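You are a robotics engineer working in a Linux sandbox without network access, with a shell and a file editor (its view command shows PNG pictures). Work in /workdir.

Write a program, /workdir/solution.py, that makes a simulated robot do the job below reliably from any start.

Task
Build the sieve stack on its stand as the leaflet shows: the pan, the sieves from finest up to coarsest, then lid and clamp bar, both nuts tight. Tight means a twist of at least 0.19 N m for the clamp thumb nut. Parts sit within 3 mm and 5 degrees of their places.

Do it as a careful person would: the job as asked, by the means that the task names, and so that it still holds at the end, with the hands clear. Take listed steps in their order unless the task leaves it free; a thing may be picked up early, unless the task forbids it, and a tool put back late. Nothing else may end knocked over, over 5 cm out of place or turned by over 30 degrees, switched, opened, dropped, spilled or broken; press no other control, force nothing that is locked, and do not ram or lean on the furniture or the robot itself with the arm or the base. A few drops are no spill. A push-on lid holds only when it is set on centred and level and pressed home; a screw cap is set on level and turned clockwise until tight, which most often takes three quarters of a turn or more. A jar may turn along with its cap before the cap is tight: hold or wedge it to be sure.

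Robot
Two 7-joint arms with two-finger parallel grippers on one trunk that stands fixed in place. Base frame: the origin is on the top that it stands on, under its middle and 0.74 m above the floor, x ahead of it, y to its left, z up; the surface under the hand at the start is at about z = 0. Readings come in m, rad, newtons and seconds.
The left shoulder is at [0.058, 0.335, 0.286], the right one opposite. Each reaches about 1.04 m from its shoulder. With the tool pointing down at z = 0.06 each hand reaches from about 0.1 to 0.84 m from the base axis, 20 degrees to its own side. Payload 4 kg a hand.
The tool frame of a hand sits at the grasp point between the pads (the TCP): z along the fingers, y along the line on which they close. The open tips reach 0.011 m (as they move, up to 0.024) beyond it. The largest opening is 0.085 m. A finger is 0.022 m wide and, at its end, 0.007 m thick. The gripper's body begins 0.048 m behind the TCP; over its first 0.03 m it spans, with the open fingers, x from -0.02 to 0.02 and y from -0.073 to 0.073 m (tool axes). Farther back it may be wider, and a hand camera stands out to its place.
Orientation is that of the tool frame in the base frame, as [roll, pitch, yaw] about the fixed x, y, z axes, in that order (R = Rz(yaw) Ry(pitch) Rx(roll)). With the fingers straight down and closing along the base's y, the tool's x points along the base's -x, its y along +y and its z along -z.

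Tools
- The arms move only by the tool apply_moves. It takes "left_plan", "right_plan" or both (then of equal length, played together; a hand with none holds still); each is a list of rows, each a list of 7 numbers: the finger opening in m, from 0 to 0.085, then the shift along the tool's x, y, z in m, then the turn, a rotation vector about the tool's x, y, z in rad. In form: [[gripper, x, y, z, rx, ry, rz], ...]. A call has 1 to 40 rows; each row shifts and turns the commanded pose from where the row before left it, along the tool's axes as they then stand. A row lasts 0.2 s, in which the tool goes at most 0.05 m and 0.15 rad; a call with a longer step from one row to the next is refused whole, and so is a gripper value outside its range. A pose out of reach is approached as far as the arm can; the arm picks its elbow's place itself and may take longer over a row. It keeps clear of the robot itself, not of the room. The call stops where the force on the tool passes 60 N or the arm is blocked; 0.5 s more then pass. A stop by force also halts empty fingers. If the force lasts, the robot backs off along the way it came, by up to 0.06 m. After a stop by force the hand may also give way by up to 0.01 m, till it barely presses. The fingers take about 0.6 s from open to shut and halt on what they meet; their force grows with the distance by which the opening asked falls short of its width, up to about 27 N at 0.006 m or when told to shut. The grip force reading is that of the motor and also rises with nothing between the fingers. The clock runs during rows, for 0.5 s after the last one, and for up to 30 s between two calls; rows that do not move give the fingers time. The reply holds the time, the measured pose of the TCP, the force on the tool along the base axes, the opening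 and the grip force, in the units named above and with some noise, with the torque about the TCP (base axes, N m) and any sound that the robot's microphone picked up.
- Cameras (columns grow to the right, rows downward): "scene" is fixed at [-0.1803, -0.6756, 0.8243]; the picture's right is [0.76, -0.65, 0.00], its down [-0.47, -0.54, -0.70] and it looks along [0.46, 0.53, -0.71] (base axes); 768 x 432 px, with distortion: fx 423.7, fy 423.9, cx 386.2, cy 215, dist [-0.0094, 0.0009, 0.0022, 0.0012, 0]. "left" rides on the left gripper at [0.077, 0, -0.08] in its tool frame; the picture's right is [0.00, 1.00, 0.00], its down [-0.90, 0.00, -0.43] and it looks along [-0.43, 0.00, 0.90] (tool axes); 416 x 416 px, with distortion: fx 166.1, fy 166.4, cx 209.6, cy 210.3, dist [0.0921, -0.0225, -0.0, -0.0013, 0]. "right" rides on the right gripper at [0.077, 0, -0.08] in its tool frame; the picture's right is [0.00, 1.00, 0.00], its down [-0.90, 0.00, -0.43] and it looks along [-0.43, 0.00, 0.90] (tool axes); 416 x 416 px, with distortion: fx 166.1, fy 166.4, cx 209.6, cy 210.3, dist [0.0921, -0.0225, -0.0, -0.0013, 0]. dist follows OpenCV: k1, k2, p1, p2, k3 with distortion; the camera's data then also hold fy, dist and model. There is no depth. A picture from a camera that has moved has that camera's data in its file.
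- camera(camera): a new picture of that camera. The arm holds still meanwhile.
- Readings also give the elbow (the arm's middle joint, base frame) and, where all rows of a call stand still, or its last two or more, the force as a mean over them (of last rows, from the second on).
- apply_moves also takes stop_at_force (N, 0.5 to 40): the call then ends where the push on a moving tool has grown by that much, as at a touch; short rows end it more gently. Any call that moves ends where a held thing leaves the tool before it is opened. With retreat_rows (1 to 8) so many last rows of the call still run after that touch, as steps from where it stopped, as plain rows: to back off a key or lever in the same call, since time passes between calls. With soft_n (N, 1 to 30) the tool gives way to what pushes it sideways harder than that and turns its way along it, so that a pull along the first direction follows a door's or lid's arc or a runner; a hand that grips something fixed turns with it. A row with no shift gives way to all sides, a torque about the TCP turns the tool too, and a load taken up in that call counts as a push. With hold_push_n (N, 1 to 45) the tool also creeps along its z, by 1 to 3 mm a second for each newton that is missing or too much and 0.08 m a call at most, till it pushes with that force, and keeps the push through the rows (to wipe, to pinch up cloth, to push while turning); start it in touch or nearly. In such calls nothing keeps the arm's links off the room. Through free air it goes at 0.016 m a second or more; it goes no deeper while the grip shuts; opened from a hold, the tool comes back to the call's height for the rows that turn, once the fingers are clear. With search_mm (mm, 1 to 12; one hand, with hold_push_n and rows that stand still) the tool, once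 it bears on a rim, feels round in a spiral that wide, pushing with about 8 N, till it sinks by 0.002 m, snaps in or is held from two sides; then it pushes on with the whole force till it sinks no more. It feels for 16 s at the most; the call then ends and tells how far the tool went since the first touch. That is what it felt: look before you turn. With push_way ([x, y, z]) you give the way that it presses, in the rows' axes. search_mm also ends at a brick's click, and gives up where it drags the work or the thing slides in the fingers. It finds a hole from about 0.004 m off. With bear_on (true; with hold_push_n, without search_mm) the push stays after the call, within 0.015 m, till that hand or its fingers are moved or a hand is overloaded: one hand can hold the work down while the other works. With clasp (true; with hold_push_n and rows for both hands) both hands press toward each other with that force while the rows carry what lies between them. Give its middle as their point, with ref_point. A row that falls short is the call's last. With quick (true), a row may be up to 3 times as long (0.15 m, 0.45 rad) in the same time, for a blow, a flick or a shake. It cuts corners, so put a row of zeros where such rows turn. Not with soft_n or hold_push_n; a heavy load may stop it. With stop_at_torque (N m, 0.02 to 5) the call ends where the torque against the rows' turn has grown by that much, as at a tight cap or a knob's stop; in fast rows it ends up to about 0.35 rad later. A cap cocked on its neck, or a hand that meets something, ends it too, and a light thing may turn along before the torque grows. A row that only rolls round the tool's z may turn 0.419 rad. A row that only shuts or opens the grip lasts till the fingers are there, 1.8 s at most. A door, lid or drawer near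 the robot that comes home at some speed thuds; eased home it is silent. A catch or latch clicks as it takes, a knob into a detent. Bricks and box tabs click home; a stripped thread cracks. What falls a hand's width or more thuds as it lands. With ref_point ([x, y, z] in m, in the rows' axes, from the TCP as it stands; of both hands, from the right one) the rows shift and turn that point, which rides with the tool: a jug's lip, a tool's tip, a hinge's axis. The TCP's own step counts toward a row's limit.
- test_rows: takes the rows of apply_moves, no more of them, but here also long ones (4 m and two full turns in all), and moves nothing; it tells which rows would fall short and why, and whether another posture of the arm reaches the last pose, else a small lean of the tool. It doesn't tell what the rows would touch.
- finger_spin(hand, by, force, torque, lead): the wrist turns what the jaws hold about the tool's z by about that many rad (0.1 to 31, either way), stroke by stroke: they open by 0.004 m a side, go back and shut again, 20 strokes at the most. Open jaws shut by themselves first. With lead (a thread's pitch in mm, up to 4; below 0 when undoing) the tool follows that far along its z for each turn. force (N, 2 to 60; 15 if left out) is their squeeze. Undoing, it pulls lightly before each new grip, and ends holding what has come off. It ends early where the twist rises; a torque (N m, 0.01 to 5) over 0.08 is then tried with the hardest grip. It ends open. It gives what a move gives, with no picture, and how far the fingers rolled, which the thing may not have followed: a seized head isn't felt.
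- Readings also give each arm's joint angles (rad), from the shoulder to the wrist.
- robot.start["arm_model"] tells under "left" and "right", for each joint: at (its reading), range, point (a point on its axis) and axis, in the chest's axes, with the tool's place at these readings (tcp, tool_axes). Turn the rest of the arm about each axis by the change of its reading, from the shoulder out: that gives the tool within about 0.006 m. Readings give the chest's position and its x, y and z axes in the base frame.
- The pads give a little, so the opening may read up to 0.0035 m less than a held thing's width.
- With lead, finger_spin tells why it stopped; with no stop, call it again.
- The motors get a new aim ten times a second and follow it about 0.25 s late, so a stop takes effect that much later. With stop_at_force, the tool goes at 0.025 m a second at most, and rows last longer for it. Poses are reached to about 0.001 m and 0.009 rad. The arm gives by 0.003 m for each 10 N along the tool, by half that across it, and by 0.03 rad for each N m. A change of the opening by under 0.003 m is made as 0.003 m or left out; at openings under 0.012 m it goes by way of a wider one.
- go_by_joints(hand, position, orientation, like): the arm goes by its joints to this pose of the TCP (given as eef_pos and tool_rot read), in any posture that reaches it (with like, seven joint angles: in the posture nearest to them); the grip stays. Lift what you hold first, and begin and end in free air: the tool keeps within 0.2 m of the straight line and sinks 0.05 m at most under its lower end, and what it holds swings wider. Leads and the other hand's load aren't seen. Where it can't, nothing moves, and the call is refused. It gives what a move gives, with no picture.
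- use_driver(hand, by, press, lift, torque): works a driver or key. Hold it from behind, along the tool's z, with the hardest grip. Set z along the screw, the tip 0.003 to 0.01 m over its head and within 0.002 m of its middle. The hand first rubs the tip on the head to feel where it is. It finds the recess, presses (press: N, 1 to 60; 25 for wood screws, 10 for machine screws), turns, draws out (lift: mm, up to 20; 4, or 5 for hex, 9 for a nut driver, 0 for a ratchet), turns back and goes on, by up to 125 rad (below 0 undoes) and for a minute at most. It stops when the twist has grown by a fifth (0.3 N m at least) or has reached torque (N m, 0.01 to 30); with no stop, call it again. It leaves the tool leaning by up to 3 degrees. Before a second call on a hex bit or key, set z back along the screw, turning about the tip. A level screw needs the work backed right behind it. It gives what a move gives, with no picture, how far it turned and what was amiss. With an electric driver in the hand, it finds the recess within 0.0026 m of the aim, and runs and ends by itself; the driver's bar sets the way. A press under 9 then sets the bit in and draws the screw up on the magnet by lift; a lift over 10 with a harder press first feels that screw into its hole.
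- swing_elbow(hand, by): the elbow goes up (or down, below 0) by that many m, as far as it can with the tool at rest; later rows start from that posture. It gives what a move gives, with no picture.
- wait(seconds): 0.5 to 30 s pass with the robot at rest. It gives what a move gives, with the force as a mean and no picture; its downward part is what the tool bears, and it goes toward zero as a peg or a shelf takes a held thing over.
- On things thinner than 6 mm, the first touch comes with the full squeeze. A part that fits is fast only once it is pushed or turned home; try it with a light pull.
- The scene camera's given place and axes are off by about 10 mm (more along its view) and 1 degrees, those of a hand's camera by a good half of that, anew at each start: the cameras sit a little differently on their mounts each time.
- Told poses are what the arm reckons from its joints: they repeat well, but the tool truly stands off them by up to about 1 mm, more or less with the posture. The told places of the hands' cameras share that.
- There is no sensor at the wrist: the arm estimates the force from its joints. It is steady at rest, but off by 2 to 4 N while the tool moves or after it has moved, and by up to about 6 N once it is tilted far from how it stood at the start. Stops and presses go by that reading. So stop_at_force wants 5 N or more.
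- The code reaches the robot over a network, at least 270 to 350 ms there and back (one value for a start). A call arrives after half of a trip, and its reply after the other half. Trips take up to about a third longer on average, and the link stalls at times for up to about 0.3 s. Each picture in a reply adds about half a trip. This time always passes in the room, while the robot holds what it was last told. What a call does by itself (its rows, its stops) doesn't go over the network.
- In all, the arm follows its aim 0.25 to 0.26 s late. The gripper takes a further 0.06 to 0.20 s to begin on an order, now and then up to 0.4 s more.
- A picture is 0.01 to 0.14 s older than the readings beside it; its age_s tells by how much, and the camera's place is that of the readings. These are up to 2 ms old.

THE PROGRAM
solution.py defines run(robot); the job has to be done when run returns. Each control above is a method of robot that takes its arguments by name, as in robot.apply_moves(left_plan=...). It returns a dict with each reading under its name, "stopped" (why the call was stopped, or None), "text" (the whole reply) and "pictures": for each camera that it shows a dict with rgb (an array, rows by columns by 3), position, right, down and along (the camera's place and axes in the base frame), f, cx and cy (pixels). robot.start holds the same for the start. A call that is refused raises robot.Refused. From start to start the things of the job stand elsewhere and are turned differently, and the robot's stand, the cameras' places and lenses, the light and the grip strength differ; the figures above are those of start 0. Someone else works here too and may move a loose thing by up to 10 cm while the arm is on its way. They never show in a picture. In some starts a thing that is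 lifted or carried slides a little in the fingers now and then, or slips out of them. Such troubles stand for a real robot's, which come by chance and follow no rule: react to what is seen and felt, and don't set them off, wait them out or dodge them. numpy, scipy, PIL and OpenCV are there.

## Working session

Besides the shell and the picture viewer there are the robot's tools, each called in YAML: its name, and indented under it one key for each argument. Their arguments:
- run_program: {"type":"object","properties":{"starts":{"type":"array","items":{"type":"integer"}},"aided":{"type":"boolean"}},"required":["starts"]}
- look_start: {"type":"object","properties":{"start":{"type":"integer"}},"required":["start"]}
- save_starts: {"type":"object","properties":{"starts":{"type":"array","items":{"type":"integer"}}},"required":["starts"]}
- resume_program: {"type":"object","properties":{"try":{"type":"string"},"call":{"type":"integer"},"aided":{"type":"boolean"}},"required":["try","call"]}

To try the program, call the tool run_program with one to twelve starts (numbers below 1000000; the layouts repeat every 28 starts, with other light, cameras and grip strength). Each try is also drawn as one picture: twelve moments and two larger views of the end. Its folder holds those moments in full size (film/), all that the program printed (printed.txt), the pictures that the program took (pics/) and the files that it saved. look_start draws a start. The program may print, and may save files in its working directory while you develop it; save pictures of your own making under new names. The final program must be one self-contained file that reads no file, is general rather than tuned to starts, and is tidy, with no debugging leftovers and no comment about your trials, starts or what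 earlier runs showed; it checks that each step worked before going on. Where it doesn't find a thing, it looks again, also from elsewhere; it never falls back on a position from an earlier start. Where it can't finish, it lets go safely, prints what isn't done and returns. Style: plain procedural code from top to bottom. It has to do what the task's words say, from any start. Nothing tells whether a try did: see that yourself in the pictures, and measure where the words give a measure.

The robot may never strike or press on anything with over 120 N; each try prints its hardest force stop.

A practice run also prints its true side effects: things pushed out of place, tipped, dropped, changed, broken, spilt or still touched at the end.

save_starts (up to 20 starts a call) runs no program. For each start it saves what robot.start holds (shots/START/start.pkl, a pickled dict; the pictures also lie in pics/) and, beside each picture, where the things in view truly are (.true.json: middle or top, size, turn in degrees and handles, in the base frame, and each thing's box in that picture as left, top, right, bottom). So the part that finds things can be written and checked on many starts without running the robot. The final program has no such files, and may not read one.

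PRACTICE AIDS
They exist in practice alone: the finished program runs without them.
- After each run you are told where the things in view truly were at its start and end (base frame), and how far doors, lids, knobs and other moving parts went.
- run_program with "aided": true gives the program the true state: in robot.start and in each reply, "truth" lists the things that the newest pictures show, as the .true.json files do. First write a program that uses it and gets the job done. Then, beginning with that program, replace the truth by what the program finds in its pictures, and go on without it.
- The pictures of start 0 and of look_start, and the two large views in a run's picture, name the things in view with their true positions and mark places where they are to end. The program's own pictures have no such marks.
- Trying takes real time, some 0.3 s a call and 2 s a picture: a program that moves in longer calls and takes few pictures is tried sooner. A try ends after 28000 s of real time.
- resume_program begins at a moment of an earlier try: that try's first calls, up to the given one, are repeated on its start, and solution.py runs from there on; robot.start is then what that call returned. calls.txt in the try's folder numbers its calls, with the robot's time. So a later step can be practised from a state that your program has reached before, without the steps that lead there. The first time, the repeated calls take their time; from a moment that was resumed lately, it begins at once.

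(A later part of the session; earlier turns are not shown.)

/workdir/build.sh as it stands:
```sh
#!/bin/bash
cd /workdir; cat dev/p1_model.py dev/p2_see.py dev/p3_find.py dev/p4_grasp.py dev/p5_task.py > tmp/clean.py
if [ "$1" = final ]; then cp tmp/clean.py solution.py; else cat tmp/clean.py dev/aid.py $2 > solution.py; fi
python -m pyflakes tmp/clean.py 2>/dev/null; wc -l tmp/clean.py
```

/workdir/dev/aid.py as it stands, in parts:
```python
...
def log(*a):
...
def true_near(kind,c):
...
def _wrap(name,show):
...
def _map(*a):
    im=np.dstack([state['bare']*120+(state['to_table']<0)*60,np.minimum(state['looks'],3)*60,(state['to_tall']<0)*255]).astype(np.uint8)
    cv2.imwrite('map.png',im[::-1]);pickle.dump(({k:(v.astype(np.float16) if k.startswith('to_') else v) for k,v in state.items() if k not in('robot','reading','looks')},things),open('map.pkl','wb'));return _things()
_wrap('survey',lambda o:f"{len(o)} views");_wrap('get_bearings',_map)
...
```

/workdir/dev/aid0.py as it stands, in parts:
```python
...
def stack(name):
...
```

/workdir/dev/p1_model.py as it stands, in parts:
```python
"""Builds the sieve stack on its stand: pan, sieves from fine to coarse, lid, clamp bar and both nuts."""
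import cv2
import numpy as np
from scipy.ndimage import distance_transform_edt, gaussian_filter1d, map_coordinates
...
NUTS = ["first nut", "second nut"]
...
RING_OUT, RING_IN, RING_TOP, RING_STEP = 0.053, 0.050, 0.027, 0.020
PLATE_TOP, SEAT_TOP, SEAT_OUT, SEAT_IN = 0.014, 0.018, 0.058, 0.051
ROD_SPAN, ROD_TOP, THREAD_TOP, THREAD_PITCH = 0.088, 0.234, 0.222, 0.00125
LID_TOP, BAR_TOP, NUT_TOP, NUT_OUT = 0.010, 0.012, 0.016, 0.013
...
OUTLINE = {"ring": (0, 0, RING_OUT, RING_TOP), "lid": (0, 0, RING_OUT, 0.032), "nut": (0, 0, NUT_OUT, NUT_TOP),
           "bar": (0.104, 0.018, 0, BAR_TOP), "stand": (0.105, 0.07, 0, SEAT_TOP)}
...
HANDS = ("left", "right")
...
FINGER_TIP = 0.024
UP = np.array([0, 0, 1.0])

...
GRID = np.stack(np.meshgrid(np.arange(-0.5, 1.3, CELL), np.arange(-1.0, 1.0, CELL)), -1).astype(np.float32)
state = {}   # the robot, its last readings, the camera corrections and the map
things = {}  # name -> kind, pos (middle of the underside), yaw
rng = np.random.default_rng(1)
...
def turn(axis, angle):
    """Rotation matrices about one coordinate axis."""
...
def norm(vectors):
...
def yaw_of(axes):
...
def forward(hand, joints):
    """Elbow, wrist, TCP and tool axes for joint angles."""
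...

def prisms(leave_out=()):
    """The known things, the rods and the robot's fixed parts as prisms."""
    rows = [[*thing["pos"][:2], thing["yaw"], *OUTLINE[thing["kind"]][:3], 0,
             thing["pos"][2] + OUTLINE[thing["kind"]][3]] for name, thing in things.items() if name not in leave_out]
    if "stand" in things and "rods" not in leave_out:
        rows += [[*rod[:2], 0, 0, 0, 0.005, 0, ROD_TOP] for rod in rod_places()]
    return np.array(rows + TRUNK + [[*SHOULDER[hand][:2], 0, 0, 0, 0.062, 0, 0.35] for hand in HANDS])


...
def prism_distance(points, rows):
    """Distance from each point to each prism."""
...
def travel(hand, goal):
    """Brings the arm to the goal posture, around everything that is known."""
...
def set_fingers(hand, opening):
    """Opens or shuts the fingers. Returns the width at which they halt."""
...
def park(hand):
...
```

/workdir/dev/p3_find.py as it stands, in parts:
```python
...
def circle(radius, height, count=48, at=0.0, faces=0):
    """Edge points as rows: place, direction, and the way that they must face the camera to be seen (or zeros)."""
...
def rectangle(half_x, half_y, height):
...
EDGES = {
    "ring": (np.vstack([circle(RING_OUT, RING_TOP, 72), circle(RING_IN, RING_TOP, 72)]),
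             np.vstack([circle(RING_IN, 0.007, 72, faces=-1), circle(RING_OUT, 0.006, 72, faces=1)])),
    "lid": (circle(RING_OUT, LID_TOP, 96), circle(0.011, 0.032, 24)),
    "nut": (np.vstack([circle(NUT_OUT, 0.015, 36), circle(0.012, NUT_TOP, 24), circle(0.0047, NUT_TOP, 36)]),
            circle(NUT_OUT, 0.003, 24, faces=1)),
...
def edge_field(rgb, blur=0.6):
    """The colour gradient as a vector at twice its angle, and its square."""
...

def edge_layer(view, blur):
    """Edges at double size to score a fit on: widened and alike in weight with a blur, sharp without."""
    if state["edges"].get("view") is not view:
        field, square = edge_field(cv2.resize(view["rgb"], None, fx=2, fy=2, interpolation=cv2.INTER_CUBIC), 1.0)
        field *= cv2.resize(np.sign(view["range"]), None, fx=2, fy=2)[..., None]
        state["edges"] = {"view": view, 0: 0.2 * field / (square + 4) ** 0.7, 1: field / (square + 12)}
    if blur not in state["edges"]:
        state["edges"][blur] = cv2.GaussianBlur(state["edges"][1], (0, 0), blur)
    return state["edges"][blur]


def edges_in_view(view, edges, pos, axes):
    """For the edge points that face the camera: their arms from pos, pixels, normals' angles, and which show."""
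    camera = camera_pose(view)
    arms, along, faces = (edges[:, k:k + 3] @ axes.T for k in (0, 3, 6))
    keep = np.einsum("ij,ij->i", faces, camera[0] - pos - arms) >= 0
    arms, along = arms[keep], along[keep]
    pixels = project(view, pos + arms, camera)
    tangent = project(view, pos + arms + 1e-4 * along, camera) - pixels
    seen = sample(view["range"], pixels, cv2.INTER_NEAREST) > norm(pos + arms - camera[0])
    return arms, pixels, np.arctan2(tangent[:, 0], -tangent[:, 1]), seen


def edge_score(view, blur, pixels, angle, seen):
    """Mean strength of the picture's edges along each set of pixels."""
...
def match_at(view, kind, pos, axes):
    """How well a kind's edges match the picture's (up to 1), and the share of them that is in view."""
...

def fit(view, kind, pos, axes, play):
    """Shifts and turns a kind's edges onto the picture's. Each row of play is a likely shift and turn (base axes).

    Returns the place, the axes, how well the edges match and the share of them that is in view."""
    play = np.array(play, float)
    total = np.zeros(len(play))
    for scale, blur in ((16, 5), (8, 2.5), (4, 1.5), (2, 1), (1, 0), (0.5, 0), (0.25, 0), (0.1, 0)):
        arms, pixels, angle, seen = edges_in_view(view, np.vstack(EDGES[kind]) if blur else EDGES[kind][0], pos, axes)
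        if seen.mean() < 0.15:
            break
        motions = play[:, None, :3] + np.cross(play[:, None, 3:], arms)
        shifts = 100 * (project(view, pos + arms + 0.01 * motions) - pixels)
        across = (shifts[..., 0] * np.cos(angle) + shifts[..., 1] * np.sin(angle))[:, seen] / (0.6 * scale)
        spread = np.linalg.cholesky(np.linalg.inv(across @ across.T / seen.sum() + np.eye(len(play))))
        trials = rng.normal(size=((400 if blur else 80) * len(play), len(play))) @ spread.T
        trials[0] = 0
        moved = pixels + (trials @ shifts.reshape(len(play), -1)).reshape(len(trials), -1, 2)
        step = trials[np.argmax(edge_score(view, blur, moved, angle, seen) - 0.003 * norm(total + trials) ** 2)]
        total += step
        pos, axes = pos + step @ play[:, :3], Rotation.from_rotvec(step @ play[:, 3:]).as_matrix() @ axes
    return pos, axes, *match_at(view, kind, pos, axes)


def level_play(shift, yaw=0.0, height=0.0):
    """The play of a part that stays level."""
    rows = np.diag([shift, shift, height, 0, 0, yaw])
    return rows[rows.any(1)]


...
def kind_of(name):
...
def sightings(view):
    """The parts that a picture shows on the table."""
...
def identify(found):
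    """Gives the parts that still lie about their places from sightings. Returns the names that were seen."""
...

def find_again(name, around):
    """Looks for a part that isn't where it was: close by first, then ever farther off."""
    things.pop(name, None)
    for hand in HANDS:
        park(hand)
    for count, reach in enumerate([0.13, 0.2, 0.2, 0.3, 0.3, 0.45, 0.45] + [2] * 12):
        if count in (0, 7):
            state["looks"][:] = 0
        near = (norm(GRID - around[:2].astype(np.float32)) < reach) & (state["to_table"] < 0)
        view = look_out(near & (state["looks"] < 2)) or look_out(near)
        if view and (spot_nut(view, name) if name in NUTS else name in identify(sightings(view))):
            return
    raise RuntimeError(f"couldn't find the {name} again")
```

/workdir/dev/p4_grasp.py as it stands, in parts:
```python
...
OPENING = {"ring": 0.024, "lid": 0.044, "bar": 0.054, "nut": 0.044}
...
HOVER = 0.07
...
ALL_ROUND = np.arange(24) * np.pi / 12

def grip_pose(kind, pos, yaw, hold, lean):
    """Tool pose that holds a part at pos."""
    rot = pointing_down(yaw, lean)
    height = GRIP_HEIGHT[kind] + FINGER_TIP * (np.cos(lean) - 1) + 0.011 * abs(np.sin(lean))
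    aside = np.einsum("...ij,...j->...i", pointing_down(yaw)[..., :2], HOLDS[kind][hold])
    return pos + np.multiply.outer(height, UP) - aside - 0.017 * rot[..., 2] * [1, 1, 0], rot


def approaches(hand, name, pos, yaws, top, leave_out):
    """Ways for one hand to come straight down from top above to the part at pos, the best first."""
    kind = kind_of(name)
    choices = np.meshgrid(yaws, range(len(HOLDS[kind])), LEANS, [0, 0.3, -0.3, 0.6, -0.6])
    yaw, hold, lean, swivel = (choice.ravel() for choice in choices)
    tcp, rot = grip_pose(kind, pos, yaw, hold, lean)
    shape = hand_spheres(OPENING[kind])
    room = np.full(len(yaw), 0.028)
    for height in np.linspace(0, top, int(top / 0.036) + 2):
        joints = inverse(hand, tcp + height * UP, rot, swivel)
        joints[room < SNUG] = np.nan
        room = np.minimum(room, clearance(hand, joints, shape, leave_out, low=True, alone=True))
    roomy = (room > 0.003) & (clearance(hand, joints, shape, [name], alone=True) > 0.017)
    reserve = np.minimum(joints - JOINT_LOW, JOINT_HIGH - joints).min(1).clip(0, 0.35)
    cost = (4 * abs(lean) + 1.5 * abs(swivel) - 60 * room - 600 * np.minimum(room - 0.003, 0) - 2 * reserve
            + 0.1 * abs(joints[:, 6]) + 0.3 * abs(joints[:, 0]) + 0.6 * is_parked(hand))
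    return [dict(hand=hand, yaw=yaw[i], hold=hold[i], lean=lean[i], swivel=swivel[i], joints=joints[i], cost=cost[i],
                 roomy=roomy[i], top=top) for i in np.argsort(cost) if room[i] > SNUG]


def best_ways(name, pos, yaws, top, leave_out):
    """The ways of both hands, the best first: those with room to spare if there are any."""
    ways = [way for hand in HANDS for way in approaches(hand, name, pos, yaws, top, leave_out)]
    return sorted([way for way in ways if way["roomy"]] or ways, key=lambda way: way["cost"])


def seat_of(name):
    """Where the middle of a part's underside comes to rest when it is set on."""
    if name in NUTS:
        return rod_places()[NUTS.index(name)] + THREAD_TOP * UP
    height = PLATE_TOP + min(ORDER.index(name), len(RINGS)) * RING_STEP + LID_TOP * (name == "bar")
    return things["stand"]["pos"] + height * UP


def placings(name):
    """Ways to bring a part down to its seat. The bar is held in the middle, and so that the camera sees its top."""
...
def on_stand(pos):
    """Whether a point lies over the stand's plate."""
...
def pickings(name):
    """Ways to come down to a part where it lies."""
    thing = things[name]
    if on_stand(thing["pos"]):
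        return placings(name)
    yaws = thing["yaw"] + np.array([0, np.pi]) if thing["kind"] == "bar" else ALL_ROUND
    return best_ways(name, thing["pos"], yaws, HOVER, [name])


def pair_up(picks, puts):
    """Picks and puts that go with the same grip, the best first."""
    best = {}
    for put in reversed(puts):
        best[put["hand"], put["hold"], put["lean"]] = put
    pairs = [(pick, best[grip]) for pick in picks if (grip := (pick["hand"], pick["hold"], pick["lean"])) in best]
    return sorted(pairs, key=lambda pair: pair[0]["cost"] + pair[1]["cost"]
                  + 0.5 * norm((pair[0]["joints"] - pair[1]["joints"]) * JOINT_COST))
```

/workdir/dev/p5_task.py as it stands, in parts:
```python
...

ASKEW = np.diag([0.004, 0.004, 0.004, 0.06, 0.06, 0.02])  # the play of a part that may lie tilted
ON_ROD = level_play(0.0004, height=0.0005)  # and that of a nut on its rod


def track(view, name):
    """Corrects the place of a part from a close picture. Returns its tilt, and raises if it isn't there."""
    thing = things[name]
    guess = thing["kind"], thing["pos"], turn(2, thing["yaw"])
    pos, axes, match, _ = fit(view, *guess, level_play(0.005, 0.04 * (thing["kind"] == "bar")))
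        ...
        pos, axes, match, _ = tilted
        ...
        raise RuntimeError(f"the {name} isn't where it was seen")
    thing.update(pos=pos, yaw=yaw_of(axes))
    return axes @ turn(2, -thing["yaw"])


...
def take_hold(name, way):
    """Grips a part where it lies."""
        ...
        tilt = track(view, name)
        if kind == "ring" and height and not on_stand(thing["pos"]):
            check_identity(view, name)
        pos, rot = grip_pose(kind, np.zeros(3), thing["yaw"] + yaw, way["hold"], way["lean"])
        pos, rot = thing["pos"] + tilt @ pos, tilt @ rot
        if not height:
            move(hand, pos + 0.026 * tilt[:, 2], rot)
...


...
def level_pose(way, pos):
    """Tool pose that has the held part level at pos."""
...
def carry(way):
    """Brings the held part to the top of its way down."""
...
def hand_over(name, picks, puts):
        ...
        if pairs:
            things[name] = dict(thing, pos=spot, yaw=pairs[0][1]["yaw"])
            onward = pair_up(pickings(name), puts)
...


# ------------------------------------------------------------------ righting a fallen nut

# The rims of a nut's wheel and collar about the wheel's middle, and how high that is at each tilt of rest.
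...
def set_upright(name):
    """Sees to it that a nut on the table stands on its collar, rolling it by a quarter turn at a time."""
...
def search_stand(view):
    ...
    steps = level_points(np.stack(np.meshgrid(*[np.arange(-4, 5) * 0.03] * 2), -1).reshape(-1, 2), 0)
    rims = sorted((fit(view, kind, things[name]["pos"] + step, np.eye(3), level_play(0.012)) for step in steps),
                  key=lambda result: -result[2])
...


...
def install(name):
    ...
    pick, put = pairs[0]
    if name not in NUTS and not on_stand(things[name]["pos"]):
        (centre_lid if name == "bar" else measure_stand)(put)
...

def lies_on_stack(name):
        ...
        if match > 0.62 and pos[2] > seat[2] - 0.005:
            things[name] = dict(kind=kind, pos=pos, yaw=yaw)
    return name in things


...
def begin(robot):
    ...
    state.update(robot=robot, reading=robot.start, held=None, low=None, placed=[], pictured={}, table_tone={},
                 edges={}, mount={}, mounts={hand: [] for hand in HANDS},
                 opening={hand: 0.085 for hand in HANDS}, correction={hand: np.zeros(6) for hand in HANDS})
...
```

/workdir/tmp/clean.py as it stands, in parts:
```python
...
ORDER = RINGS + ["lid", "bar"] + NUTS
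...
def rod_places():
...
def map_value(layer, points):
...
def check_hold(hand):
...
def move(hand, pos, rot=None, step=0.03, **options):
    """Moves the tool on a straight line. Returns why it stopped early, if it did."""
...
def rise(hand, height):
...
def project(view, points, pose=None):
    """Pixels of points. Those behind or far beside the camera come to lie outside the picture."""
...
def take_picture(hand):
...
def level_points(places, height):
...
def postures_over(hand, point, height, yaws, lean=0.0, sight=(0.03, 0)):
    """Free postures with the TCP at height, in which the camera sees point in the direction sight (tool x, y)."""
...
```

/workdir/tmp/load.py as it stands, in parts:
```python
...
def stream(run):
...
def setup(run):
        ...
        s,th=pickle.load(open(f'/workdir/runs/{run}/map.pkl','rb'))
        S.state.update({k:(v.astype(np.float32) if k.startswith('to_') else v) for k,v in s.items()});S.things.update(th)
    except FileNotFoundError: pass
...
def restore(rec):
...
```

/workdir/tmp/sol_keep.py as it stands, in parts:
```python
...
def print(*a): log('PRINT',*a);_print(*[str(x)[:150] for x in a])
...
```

View /workdir/tmp/o.png

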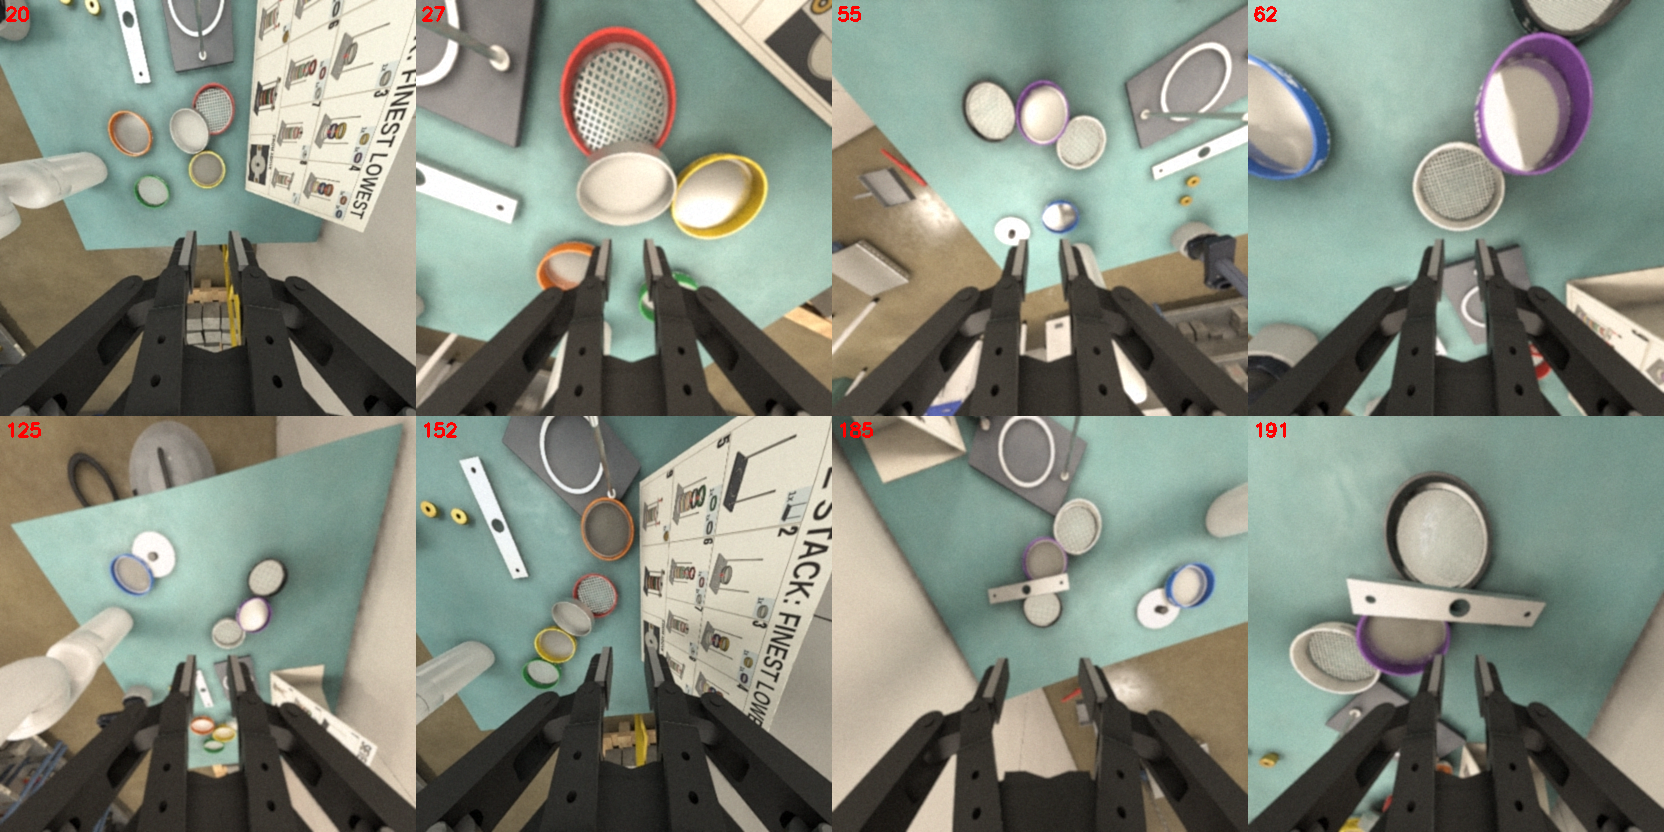

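```bash
cd /workdir && python - <<'E'
p='dev/p3_find.py';s=open(p).read()
new='''def support(places):
    """The height of whatever lies at places on the table."""
    tops = [thing["pos"][2] + {"lid": LID_TOP, "stand": PLATE_TOP}.get(thing["kind"], OUTLINE[thing["kind"]][3])
            for thing in things.values()]
    return np.max(tops * (prism_distance(level_points(places, 0.001), prisms()[:len(things)]) <= 0), -1)


def resting_poses(kind, places, yaw):
    """The places and axes in which a part would rest on other things, if its middle came down at places."""
    feet = rectangle(0.1, 0.015, 0)[::2] if kind == "bar" else np.vstack([circle(RING_IN, 0, 24), circle(0.03, 0, 12)])
    feet = (feet[:, :3] @ turn(2, yaw).T)[:, :2]
    slopes = np.vstack([circle(0, 0, 1)] + [circle(slope, 0, 16) for slope in (0.1, 0.2, 0.3, 0.42)])[:, :2]
    heights = (support(places[:, None] + feet)[:, None] - slopes @ feet.T).max(-1)
    tilts = Rotation.from_rotvec(np.cross(level_points(slopes, 0), UP)).as_matrix() @ turn(2, yaw)
    return [(np.r_[place, row.min()], tilts[row.argmin()]) for place, row in zip(places, heights) if row.min() > 0]


def spot_leaning(view, name, around, reach):
    """Notes a lost part that rests on others within reach of a place. Returns whether one shows."""
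    kind, places = kind_of(name), GRID[::5, ::5][norm(GRID[::5, ::5] - around[:2]) < reach]
    yaws = ALL_ROUND[:12] if kind == "bar" else [0]
    known = np.array([thing["pos"] + OUTLINE[thing["kind"]][3] * UP for thing in things.values()]) - view["place"]

    def is_new(pos, axes):
        sight = pos + OUTLINE[kind][3] * axes[:, 2] - view["place"]
        return norm(np.cross(known, sight / norm(sight))).min() > 0.012

    def score(pose):
        _, pixels, angle, seen = edges_in_view(view, EDGES[kind][0], *pose)
        return edge_score(view, 2.5, pixels, angle, seen)[0] * seen.mean()

    poses = [pose for yaw in yaws for pose in resting_poses(kind, places, yaw) if is_new(*pose)]
    fits = [fit(view, kind, *pose, LEANING) for pose in sorted(poses, key=score)[-30:]]
    fits = [one for one in fits if one[2] > 0.6 and one[3] > 0.5 and is_new(*one[:2])]
    if fits:
        pos, axes, _, _ = max(fits, key=lambda one: one[2])
        things[name] = dict(kind=kind, pos=pos, yaw=yaw_of(axes), tilt=axes @ turn(2, -yaw_of(axes)))
    return name in things


def find_again('''
s=s.replace("def find_again(",new)
s=s.replace('''def level_play(''','''ASKEW = np.diag([0.004, 0.004, 0.004, 0.06, 0.06, 0.02])  # the play of a part that may lie tilted
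LEANING = np.diag([0.008, 0.008, 0.006, 0.12, 0.12, 0.12])  # and that of one whose pose is only guessed


def level_play(''')
open(p,'w').write(s)
p='dev/p5_task.py';s=open(p).read()
s=s.replace('''ASKEW = np.diag([0.004, 0.004, 0.004, 0.06, 0.06, 0.02])  # the play of a part that may lie tilted
ON_ROD = level_play(0.0004, height=0.0005)  # and that of a nut on its rod''','''ON_ROD = level_play(0.0004, height=0.0005)  # the play of a nut on its rod''')
open(p,'w').write(s)
E
./build.sh dev; cd tmp; cat > f3.py <<'E'
from load import *
import time
run='023_start30';setup(run)
W={20:'pan',22:'pan',27:'pan',31:'pan',55:'purple',57:'purple',62:'purple',66:'purple',89:'yellow',91:'yellow',98:'yellow',125:'blue',127:'blue',152:'orange',155:'orange',182:'bar',185:'bar',191:'bar',195:'bar'}
_fit=S.fit;F=[]
def fit(*a):
    o=_fit(*a);F.append(o);return o
S.fit=fit
for rec in stream(run):
    if rec[0] not in W: continue
    name=W[rec[0]];v=restore(rec);around=S.things.pop(name)['pos'];k=S.kind_of(name)
    key={'ring':('sieve','pan')}.get(k,(k,));T=[t for t in rec[4] if t['name'].split()[-1] in key]
    tr=min(T,key=lambda t:S.norm(np.array(t['centre'][:2])-around[:2]))
    for n,th in S.things.items():
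        if th['pos'][2]>.03: th['pos']=th['pos']*[1,1,0.3]
    keep={n:dict(t) for n,t in S.things.items()};seen=S.identify(S.sightings(v));idd=S.things.pop(name,None)
    F.clear();t0=time.time();ok=S.spot_leaning(v,name,around,.2 if v['place'][2]>.3 else .06);t0=time.time()-t0
    o=f"{rec[0]} {name} true {tr['centre']} {tr['tilt']} | ident {None if idd is None else ((idd['pos']-tr['centre'])[:2]*1000).round()} |"
    if ok:
        th=S.things[name];c=th['pos']+th['tilt'][:,2]*S.OUTLINE[k][3]/2
        o+=f" err {((c-tr['centre'])*1000).round()} tilt {np.degrees(np.arccos(th['tilt'][2,2])):.0f} m {S.match_at(v,k,th['pos'],th['tilt']@S.turn(2,th['yaw']))[0]:.2f}"
    good=[f[2] for f in F if S.norm((f[0]-tr['centre'])[:2])<.02];bad=[f[2] for f in F if S.norm((f[0]-tr['centre'])[:2])>=.02]
    print(o,f"| good {len(good)} {max(good,default=0):.2f} bad {max(bad,default=0):.2f} {t0:.1f}s",flush=True)
E
OMP_NUM_THREADS=1 python f3.py 2>&1 | tail -24
```

```text
1789 tmp/clean.py
20 pan true [0.372, -0.238, 0.032] 24 | ident [-3. -3.] | err [ 0. -1.  8.] tilt 21 m 0.90 | good 5 0.90 bad 0.93 0.8s
22 pan true [0.372, -0.238, 0.032] 24 | ident [-2. -3.] | err [ 1. -2. -1.] tilt 20 m 0.88 | good 5 0.88 bad 0.94 0.8s
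27 pan true [0.372, -0.238, 0.032] 24 | ident None | err [-0. -1. -0.] tilt 23 m 0.86 | good 24 0.86 bad 0.71 0.8s
31 pan true [0.372, -0.238, 0.032] 24 | ident [ 5. 12.] | err [ 1. -0. -1.] tilt 23 m 0.94 | good 28 0.94 bad 0.24 0.9s
55 purple true [0.4, 0.219, 0.014] 0 | ident [86. 54.] | err [84. 54. -5.] tilt 25 m 0.91 | good 8 0.91 bad 0.93 0.9s
57 purple true [0.4, 0.219, 0.014] 0 | ident [88. 54.] | err [79. 45. 13.] tilt 30 m 0.80 | good 6 0.92 bad 0.94 0.9s
62 purple true [0.4, 0.219, 0.014] 0 | ident [86. 53.] | err [   8. -100.   -2.] tilt 48 m 0.94 | good 20 0.90 bad 0.94 1.0s
66 purple true [0.4, 0.219, 0.014] 0 | ident [87. 54.] | err [79. 52. 20.] tilt 18 m 0.84 | good 22 0.92 bad 0.84 0.8s
89 yellow true [0.298, -0.317, 0.014] 0 | ident [-4. -1.] | err [ 9.  3. 25.] tilt 1 m 0.93 | good 12 0.93 bad 0.92 0.9s
91 yellow true [0.298, -0.317, 0.014] 0 | ident [-2.  0.] | err [ 5.  1. 20.] tilt 4 m 0.93 | good 11 0.93 bad 0.93 0.7s
98 yellow true [0.298, -0.317, 0.014] 0 | ident [ 0. -1.] | err [ 1. -1.  0.] tilt 1 m 0.96 | good 26 0.96 bad 0.92 0.8s
125 blue true [0.175, 0.454, 0.02] 8 | ident [0. 2.] | err [ 3. -0.  5.] tilt 11 m 0.85 | good 17 0.85 bad 0.78 0.7s
127 blue true [0.175, 0.454, 0.02] 8 | ident [ 2. -2.] | err [2. 0. 4.] tilt 13 m 0.84 | good 17 0.84 bad 0.69 0.8s
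152 orange true [0.488, -0.062, 0.024] 14 | ident [-0.  2.] | err [ 1. -2.  1.] tilt 21 m 0.88 | good 14 0.88 bad 0.85 0.9s
155 orange true [0.488, -0.062, 0.024] 14 | ident [ 1. -1.] | err [-2.  2. 18.] tilt 9 m 0.90 | good 11 0.90 bad 0.93 0.8s
182 bar true [0.55, 0.312, 0.031] 17 | ident [-2. -8.] | err [ 0. -0. -1.] tilt 15 m 0.96 | good 10 0.96 bad 0.50 1.7s
185 bar true [0.55, 0.312, 0.031] 17 | ident [ 0. -1.] | err [ 0. -0. -1.] tilt 18 m 0.93 | good 11 0.93 bad 0.46 1.8s
191 bar true [0.55, 0.312, 0.031] 17 | ident [  1. -11.] | err [ 0. -1.  1.] tilt 16 m 0.97 | good 26 0.97 bad 0.50 0.7s
195 bar true [0.55, 0.312, 0.031] 17 | ident None | err [0. 0. 1.] tilt 20 m 0.95 | good 19 0.95 bad 0.49 0.7s
```

```bash
cd /workdir && python - <<'E'
p='dev/p3_find.py';s=open(p).read()
old=s[s.index('def edge_layer('):s.index('def edges_in_view(')]
new='''def edge_layer(view, blur):
    """Edges at double size to score a fit on: widened and alike in weight with a blur, sharp without."""
    if "edges" not in view:
        field, square = edge_field(cv2.resize(view["rgb"], None, fx=2, fy=2, interpolation=cv2.INTER_CUBIC), 1.0)
        field *= cv2.resize(np.sign(view["range"]), None, fx=2, fy=2)[..., None]
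        view["edges"] = {0: 0.2 * field / (square + 4) ** 0.7, 1: field / (square + 12)}
        state["edged"].append(view)
        if len(state["edged"]) > 2:  # saves memory
            del state["edged"].pop(0)["edges"]
    if blur not in view["edges"]:
        view["edges"][blur] = cv2.GaussianBlur(view["edges"][1], (0, 0), blur)
    return view["edges"][blur]


'''
s=s.replace(old,new)
old=s[s.index('def fit(view'):s.index('ASKEW = ')]
new='''def fit_together(views, kind, pos, axes, play):
    """Shifts and turns a kind's edges onto those of pictures. Each row of play is a likely shift and turn (base axes).

    Returns the place, the axes, and at the least how well the edges match and what share of them is in view."""
    play = np.array(play, float)
    total = np.zeros(len(play))
    for scale, blur in ((16, 5), (8, 2.5), (4, 1.5), (2, 1), (1, 0), (0.5, 0), (0.25, 0), (0.1, 0)):
        edges, stiffness, sights = np.vstack(EDGES[kind]) if blur else EDGES[kind][0], np.eye(len(play)), []
        for view in views:
            arms, pixels, angle, seen = edges_in_view(view, edges, pos, axes)
            if seen.mean() >= 0.15:
                motions = play[:, None, :3] + np.cross(play[:, None, 3:], arms)
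                shifts = 100 * (project(view, pos + arms + 0.01 * motions) - pixels)
                across = (shifts[..., 0] * np.cos(angle) + shifts[..., 1] * np.sin(angle))[:, seen] / (0.6 * scale)
                stiffness += across @ across.T / seen.sum() / len(views)
                sights.append((view, pixels, shifts, angle, seen))
        if not sights:
            break
        spread = np.linalg.cholesky(np.linalg.inv(stiffness))
        trials = rng.normal(size=((400 if blur else 80) * len(play), len(play))) @ spread.T
        trials[0] = 0
        scores = [edge_score(view, blur, pixels + np.tensordot(trials, shifts, 1), angle, seen)
                  for view, pixels, shifts, angle, seen in sights]
        step = trials[np.argmax(np.mean(scores, 0) - 0.003 * norm(total + trials) ** 2)]
        total += step
        pos, axes = pos + step @ play[:, :3], Rotation.from_rotvec(step @ play[:, 3:]).as_matrix() @ axes
    return pos, axes, *np.min([match_at(view, kind, pos, axes) for view in views], 0)


def fit(view, kind, pos, axes, play):
    return fit_together([view], kind, pos, axes, play)


'''
s=s.replace(old,new)
old=s[s.index('def resting_poses('):s.index('def find_again(')]
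new='''def resting_poses(kind, places, yaw):
    """The places and axes in which a part would come to rest, if its middle came down at places."""
    feet = rectangle(0.1, 0.015, 0)[::2] if kind == "bar" else np.vstack([circle(RING_IN, 0, 24), circle(0.03, 0, 12)])
    feet = (feet[:, :3] @ turn(2, yaw).T)[:, :2]
    slopes = np.vstack([circle(0, 0, 1)] + [circle(slope, 0, 16) for slope in (0.1, 0.2, 0.3, 0.42)])[:, :2]
    heights = (support(places[:, None] + feet)[:, None] - slopes @ feet.T).max(-1)
    tilts = Rotation.from_rotvec(np.cross(level_points(slopes, 0), UP)).as_matrix() @ turn(2, yaw)
    return [(np.r_[place, row.min()], tilts[row.argmin()]) for place, row in zip(places, heights)]


def fit_resting(views, kind, place, yaw, step):
    """The best fit of a part that lies within two steps of a place, on the table or on other things."""
    places = place[:2] + np.stack(np.meshgrid(*[np.arange(-2, 3) * step] * 2), -1).reshape(-1, 2)
    return max((fit_together(views, kind, *pose, LEANING) for pose in resting_poses(kind, places, yaw)),
               key=lambda result: result[2])


'''
s=s.replace(old,new)
open(p,'w').write(s)
p='dev/p5_task.py';s=open(p).read()
s=s.replace('edges={}, mount={}','edged=[], mount={}')
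open(p,'w').write(s)
E
sed -i "s/S.state.update({k:(v.astype(np.float32) if k.startswith('to_') else v) for k,v in s.items()})/S.state.update({k:(v.astype(np.float32) if k.startswith('to_') else v) for k,v in s.items() if k not in('edges','edged')})/" tmp/load.py
sed -i "s/if k not in('robot','reading','looks')/if k not in('robot','reading','looks','edged')/" dev/aid.py dev/res*.py
./build.sh dev; cd tmp; cat > f3.py <<'E'
from load import *
import time
run='023_start30';setup(run)
W={(27,31):('pan',[.372,-.238,.032],24),(62,66):('purple',[.484,.274,.027],17),(98,102):('yellow',[.298,-.317,.014],0),(191,195):('bar',[.55,.312,.031],17)}
R={r[0]:r for r in stream(run) if any(r[0] in k for k in W)}
_fit=S.fit_together;F=[]
def fit(*a):
    o=_fit(*a);F.append(o);return o
S.fit_together=fit;rg=np.random.default_rng(0)
for k,(name,c0,t0) in W.items():
    V=[restore(R[i]) for i in k];S.things.pop(name);kind=S.kind_of(name)
    yaw=np.radians([t for t in R[k[0]][4] if 'bar' in t['name']][0]['yaw']) if kind=='bar' else 0
    for n,th in S.things.items():
        if th['pos'][2]>.03: th['pos']=th['pos']*[1,1,0.3]
    for rep in range(4):
        F.clear();t=time.time();pos,axes,m,seen=S.fit_resting(V,kind,c0+rg.normal(0,.01,3),yaw+rg.normal(0,.05),.01);t=time.time()-t
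        C=lambda f:f[0]+f[1][:,2]*S.OUTLINE[kind][3]/2-c0
        good=[f[2] for f in F if S.norm(C(f))<.004];bad=[f[2] for f in F if S.norm(C(f))>=.004]
        print(name,(C((pos,axes))*1000).round(),f"tilt {np.degrees(np.arccos(axes[2,2])):.0f}/{t0} m {m:.2f} seen {seen:.2f} good {len(good)} bad {max(bad,default=0):.2f} {t:.1f}s")
E
OMP_NUM_THREADS=1 python f3.py 2>&1 | tail -24
```

```text
1786 tmp/clean.py
pan [ 0. -0.  0.] tilt 23/24 m 0.85 seen 0.93 good 25 bad 0.00 2.8s
pan [ 0. -0.  0.] tilt 24/24 m 0.85 seen 0.93 good 24 bad 0.59 2.6s
pan [ 0. -0.  0.] tilt 23/24 m 0.85 seen 0.94 good 25 bad 0.00 2.6s
pan [ 0. -0.  0.] tilt 24/24 m 0.85 seen 0.93 good 19 bad 0.57 2.7s
purple [-0. -1.  1.] tilt 17/17 m 0.83 seen 0.56 good 21 bad 0.65 2.0s
purple [ 0. -1.  0.] tilt 17/17 m 0.83 seen 0.56 good 19 bad 0.67 1.9s
purple [ 0. -1.  1.] tilt 17/17 m 0.83 seen 0.56 good 16 bad 0.67 2.0s
purple [ 0. -1.  0.] tilt 17/17 m 0.83 seen 0.56 good 17 bad 0.67 2.0s
yellow [ 1. -1. -0.] tilt 2/0 m 0.94 seen 1.00 good 25 bad 0.00 2.1s
yellow [ 0. -1. -0.] tilt 2/0 m 0.94 seen 1.00 good 25 bad 0.00 1.8s
yellow [ 0. -1. -1.] tilt 1/0 m 0.94 seen 1.00 good 25 bad 0.00 1.9s
yellow [ 0. -1. -0.] tilt 2/0 m 0.94 seen 1.00 good 25 bad 0.00 1.8s
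bar [ 0. -0.  1.] tilt 17/17 m 0.95 seen 1.00 good 14 bad 0.45 1.3s
bar [ 0. -0.  1.] tilt 17/17 m 0.95 seen 1.00 good 23 bad 0.45 1.3s
bar [ 0. -0.  1.] tilt 17/17 m 0.95 seen 1.00 good 22 bad 0.45 1.1s
bar [ 0. -0.  1.] tilt 17/17 m 0.95 seen 1.00 good 17 bad 0.36 1.1s
```

```bash
cd /workdir && python - <<'E'
def edit(p,pairs):
    s=open(p).read()
    for a,b in pairs:
        assert s.count(a)==1,(p,a,s.count(a))
        s=s.replace(a,b)
    open(p,'w').write(s)
def between(p,a,b):
    s=open(p).read();return s[s.index(a):s.index(b)]
p='dev/p1_model.py'
edit(p,[("things = {}  # name -> kind, pos (middle of the underside), yaw","things = {}  # name -> kind, pos (middle of the underside), yaw, and the tilt of one that rests on others"),
("UP = np.array([0, 0, 1.0])","UP, LEVEL = np.array([0, 0, 1.0]), np.eye(3)"),
(between(p,'def prisms(','    if "stand" in things and'),'''def top_of(thing):
    half_length, _, radius, height = OUTLINE[thing["kind"]]
    return thing["pos"][2] + height + (half_length + radius) * norm(thing.get("tilt", LEVEL)[:2, 2])


def prisms(leave_out=()):
    """The known things, the rods and the robot's fixed parts as prisms."""
    rows = [[*thing["pos"][:2], thing["yaw"], *OUTLINE[thing["kind"]][:3], 0, top_of(thing)]
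            for name, thing in things.items() if name not in leave_out]
''')])
p='dev/p3_find.py'
edit(p,[(between(p,'def support(','def find_again('),'')])
p='dev/p4_grasp.py'
edit(p,[('''def grip_pose(kind, pos, yaw, hold, lean):''','''def grip_pose(kind, pos, yaw, hold, lean, tilt=LEVEL):'''),
('''    return pos + np.multiply.outer(height, UP) - aside - 0.017 * rot[..., 2] * [1, 1, 0], rot
''','''    return pos + (np.multiply.outer(height, UP) - aside - 0.017 * rot[..., 2] * [1, 1, 0]) @ tilt.T, tilt @ rot
'''),
("def approaches(hand, name, pos, yaws, top, leave_out):","def approaches(hand, name, pos, yaws, top, leave_out, tilt=LEVEL):"),
("    tcp, rot = grip_pose(kind, pos, yaw, hold, lean)\n","    tcp, rot = grip_pose(kind, pos, yaw, hold, lean, tilt)\n"),
("def best_ways(name, pos, yaws, top, leave_out):","def best_ways(name, pos, yaws, top, leave_out, tilt=LEVEL):"),
("for way in approaches(hand, name, pos, yaws, top, leave_out)]","for way in approaches(hand, name, pos, yaws, top, leave_out, tilt)]"),
(between(p,'    thing = things[name]\n    if on_stand','def pair_up'),'''    thing = things[name]
    if norm(thing["pos"] - seat_of(name)) < 0.008:
        return placings(name)
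    yaws = thing["yaw"] + np.array([0, np.pi]) if thing["kind"] == "bar" else ALL_ROUND
    top = max(ROD_TOP + 0.03 - thing["pos"][2], HOVER) if on_stand(thing["pos"]) else HOVER
    return best_ways(name, thing["pos"], yaws, top, [name], thing.get("tilt", LEVEL))


''')])
p='dev/p5_task.py'
edit(p,[('''    thing = things[name]
    guess = thing["kind"], thing["pos"], turn(2, thing["yaw"])
''','''    thing = things[name]
    tilt = thing.get("tilt", LEVEL)
    guess = thing["kind"], thing["pos"], tilt @ turn(2, thing["yaw"])
'''),
('''    thing.update(pos=pos, yaw=yaw_of(axes))
    return axes @''','''    thing.update(pos=pos, yaw=yaw_of(tilt.T @ axes))
    return axes @'''),
('''and height and not on_stand(thing["pos"]):''','''and height and thing["pos"][2] < 0.003:'''),
('''        pos, rot = grip_pose(kind, np.zeros(3), thing["yaw"] + yaw, way["hold"], way["lean"])
        pos, rot = thing["pos"] + tilt @ pos, tilt @ rot
''','''        pos, rot = grip_pose(kind, thing["pos"], thing["yaw"] + yaw, way["hold"], way["lean"], tilt)
'''),
('''dict(thing, pos=spot, yaw=pairs[0][1]["yaw"])''','''dict(thing, pos=spot, yaw=pairs[0][1]["yaw"], tilt=LEVEL)'''),
('''    if name not in NUTS and not on_stand(things[name]["pos"]):''','''    if name not in NUTS and things[name]["pos"][2] < 0.003:'''),
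('''# ------------------------------------------------------------------ righting a fallen nut
''','''# ------------------------------------------------------------------ a part that has fallen on others

def support(places):
    """The height of whatever lies at places on the table."""
    tops = [thing["pos"][2] + {"lid": LID_TOP, "stand": PLATE_TOP}.get(thing["kind"], OUTLINE[thing["kind"]][3])
            for thing in things.values()]
    return np.max(tops * (prism_distance(level_points(places, 0.001), prisms()[:len(things)]) <= 0), -1)


def resting_poses(kind, around, yaw, step):
    """The places and axes in which a part would come to rest, if it came down within two steps of a place."""
    places = around[:2] + np.stack(np.meshgrid(*[np.arange(-2, 3) * step] * 2), -1).reshape(-1, 2)
    feet = rectangle(0.1, 0.015, 0)[::2] if kind == "bar" else np.vstack([circle(RING_IN, 0, 24), circle(0.03, 0, 12)])
    feet = (feet[:, :3] @ turn(2, yaw).T)[:, :2]
    slopes = np.vstack([circle(0, 0, 1)] + [circle(slope, 0, 16) for slope in (0.1, 0.2, 0.3, 0.42)])[:, :2]
    heights = (support(places[:, None] + feet)[:, None] - slopes @ feet.T).max(-1)
    tilts = Rotation.from_rotvec(np.cross(level_points(slopes, 0), UP)).as_matrix() @ turn(2, yaw)
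    return [(np.r_[place, row.min()], tilts[row.argmin()]) for place, row in zip(places, heights)]


def views_of(point):
    """Two pictures of a point, from as close and as different sides as may be."""
    options, views = [], []
    for hand in HANDS:
        park(HANDS[hand == "left"])
        for height, lean in product((0.11, 0.18, 0.28), (0, 0.4, -0.4, 0.8, -0.8)):
            for joints in postures_over(hand, point, point[2] + height, ALL_ROUND, lean, (-0.3, 0)):
                _, _, pos, rot = forward(hand, joints)
                options.append((8 * height + abs(lean) + 0.1 * norm(joints), hand, joints, pos + 0.077 * rot[:, 0]))
    if not options:
        raise RuntimeError("no free view of the fallen part")
    first = min(options, key=lambda one: one[0])
    second = min(options, key=lambda one: one[0] + (one[1] != first[1]) - 20 * min(norm(one[3] - first[3]), 0.1))
    for _, hand, joints, _ in (first, second):
        park(HANDS[hand == "left"])
        set_fingers(hand, OPENING["ring"])
        travel(hand, joints)
        views.append(take_picture(hand))
    return views


def find_resting(name, poses):
    """Notes how a lost part lies, from pictures and the poses that are likely for it. Returns whether it shows."""
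    kind, others = kind_of(name), np.array([thing["pos"] for thing in things.values()])
    middle = np.median([pos for pos, _ in poses], 0)
    things[name] = dict(kind=kind, pos=middle + 0.025 * UP, yaw=yaw_of(poses[0][1]))
    views = views_of(middle + 0.02 * UP)
    del things[name]
    fits = [fit_together(views, kind, *pose, LEANING) for pose in poses]
    fits = [one for one in fits if one[2] > 0.6 and norm(others - one[0]).min() > 0.008]
    if fits:
        pos, axes, _, _ = max(fits, key=lambda one: one[2])
        things[name] = dict(kind=kind, pos=pos * [1, 1, pos[2] > 0.003], yaw=yaw_of(axes))
        if pos[2] > 0.003:
            things[name]["tilt"] = axes @ turn(2, -yaw_of(axes))
    return name in things


def look_closer(name):
    """Measures a part that was found again, if it is so near to others that it may rest on them."""
    thing = things.pop(name)
    poses = resting_poses(thing["kind"], thing["pos"], thing["yaw"], 0.008)
    if not (any(pos[2] for pos, _ in poses) and find_resting(name, poses)):
        things[name] = thing


# ------------------------------------------------------------------ righting a fallen nut
'''),
('''            things[name] = dict(kind=kind, pos=pos, yaw=yaw)
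    return name in things
''','''            things[name] = dict(kind=kind, pos=pos, yaw=yaw)
    return name in things or (kind != "nut" and find_resting(name, resting_poses(kind, seat, yaw, 0.015)))
'''),
('''        if name in NUTS:
            set_upright(name)
''','''        (set_upright if name in NUTS else look_closer)(name)
''')])
edit('dev/p1_model.py',[("import cv2\n","from itertools import product\n\nimport cv2\n")])
E
sed -i 's/np.eye(3)/LEVEL/g' dev/p3_find.py dev/p5_task.py; grep -n "LEVEL" dev/p5_task.py | head -20; ./build.sh dev; awk 'length>120' tmp/clean.py
```

```text
11:    tilt = thing.get("tilt", LEVEL)
224:            things[name] = dict(thing, pos=spot, yaw=pairs[0][1]["yaw"], tilt=LEVEL)
433:    rims = sorted((fit(view, kind, things[name]["pos"] + step, LEVEL, level_play(0.012)) for step in steps),
459:    pos, _, match, _ = fit(look_down_on(way, rod + ROD_TOP * UP, 0.285), "rod", rod, LEVEL, level_play(play))
662:    pos, _, match, _ = fit(look_down_on(way, nut["pos"], 0.295), "nut", nut["pos"], LEVEL, level_play(0.002))
680:    seen, _, match, _ = fit(take_picture(hand), "nut", nut["pos"], LEVEL, level_play(0.0003, height=0.003))
1835 tmp/clean.py
```

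```bash
cd /workdir && cat > tmp/ed.py <<'E'
def edit(p,pairs):
    s=open(p).read()
    for a,b in pairs:
        assert s.count(a)==1,(p,a,s.count(a))
        s=s.replace(a,b)
    open(p,'w').write(s)
def between(p,a,b):
    s=open(p).read();return s[s.index(a):s.index(b)]
E
PYTHONPATH=tmp python - <<'E'
from ed import *
p='dev/p4_grasp.py'
edit(p,[(between(p,'    thing = things[name]\n    if norm(','def pair_up'),'''    thing, pos = things[name], things[name]["pos"]
    if "tilt" not in thing and norm(pos - seat_of(name)) < 0.02:
        return placings(name)
    yaws = thing["yaw"] + np.array([0, np.pi]) if thing["kind"] == "bar" else ALL_ROUND
    top = max(ROD_TOP + 0.03 - pos[2], HOVER) if on_stand(pos) else HOVER
    return best_ways(name, pos, yaws, top, [name] + ["lid"] * int(pos[2] > 0.1), thing.get("tilt", LEVEL))


''')])
edit('dev/p5_task.py',[("if one[2] > 0.6 and norm(others - one[0]).min() > 0.008]","if one[2] > 0.6 and one[0][2] > -0.004 and norm(others - one[0]).min() > 0.008]"),
("resting_poses(kind, seat, yaw, 0.015)","resting_poses(kind, seat, yaw, 0.02)")])
E
cat >> dev/aid.py <<'E'
def _fr(o,n,poses):
    if not o: return f"{n} False"
    th=things[n];c=th['pos']+th.get('tilt',LEVEL)[:,2]*OUTLINE[th['kind']][3]/2;t=true_near(th['kind'],c)
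    return f"{n} {th['pos']} tilt {np.degrees(np.arccos(th.get('tilt',LEVEL)[2,2])):.0f} true {t and ((c-t['centre'])*1000).round()} {t and t['tilt']}"
_wrap('find_resting',_fr)
E
cat > dev/drop1.py <<'E'

# ---- test wrapper: lets parts fall on their neighbours
_pu=pick_up;DONE=set();drng=np.random.default_rng()
def pick_up(name,way):
    _pu(name,way)
    if name in DONE or name in NUTS or sys._getframe(1).f_code.co_name!='install': return
    DONE.add(name)
    if drng.random()<.25: return
    held=state['held'];hand=held['hand']
    for _ in range(60):
        target=drng.choice([n for n in things if n not in state['placed'] and n not in NUTS]+['stand']*2)
        spot=things[target]['pos']+turn(2,drng.uniform(0,7))@[drng.uniform(.015,.13 if target=='stand' else .1),0,0]
        under=support(spot[:2]+circle(.104 if name=='bar' else .055,0)[:,:2]).max();spot[2]=under+drng.uniform(.02,.09)
        if min(norm((r-spot)[:2]) for r in rod_places())<(.11 if name=='bar' else .06): spot[2]=.245
        if map_value(state['to_table'],spot)>-.12 or map_value(state['to_tall'],spot)<.1 or norm(spot[:2]-[-.03,0])<.2: continue
        pairs=pair_up([held],[w for w in approaches(hand,name,spot,ALL_ROUND,max(.02,.264-spot[2]) if target=='stand' else .02,[name]) if w['roomy']])
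        if pairs: break
    else: return log('NO DROP',name)
    put=pairs[0][1];carry(put);move(hand,*level_pose(put,spot))
    set_fingers(hand,OPENING[held['kind']]);rise(hand,.04);take_picture(hand)
    log('DROPPED',name,'on',target,spot,[(t['name'][-5:],t['centre'],t['tilt']) for t in TR[0] if (t['tilt']>2 or t['centre'][2]>.02) and norm((t['centre']-spot)[:2])<.25 and t['name'][-5:] not in('aflet','stand') and norm((t['centre']-things['stand']['pos'])[:2])>.004])
    set_fingers(hand,0.0);check_hold(hand)
def clamp(): pass
_su=stack_up
def stack_up():
    del ORDER[-2:];_su()
E
./build.sh dev dev/drop1.py; awk 'length>120' tmp/clean.py; grep -n "ORDER" tmp/clean.py | cut -c1-130
```

```text
1835 tmp/clean.py
16:ORDER = RINGS + ["lid", "bar"] + NUTS
707:    return cv2.filter2D(layer, -1, (factor * shape / shape.sum()).astype(np.float32), borderType=cv2.BORDER_CONSTANT)
813:    names = ORDER[len(state["placed"]):] + ["stand"] * (not state["placed"])
859:        complete = len(identify(found)) == len(ORDER) + 1
870:        raise RuntimeError("couldn't find: " + ", ".join(name for name in ORDER + ["stand"] if name not in things))
1039:    height = PLATE_TOP + min(ORDER.index(name), len(RINGS)) * RING_STEP + LID_TOP * (name == "bar")
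1055:    return prism_distance(pos * [1, 1, 0], prisms(ORDER))[0] < 0.008
1180:    room = clearance(hand, joints, tool_shape(hand), ORDER + ["rods", "stand"], low=True)
1712:    while len(state["placed"]) < len(ORDER):
1713:        name = ORDER[len(state["placed"])]
1829:        print(f"Stopped: {trouble}. Not done: {', '.join(ORDER[len(state['placed']):] + ['tightening the nuts'])}.")
1831:        free_hands(kind_of(ORDER[min(len(state["placed"]), len(ORDER) - 1)]))
```

```bash
cd /workdir && PYTHONPATH=tmp python - <<'E'
from ed import *
edit('dev/drop1.py',[('''_su=stack_up
def stack_up():
    del ORDER[-2:];_su()
''','''_in=install
def install(name):
    if name in NUTS: raise ValueError('test ends before the nuts')
    _in(name)
''')])
E
./build.sh dev dev/drop1.py; python -c "import solution"
```

```text
1835 tmp/clean.py
```

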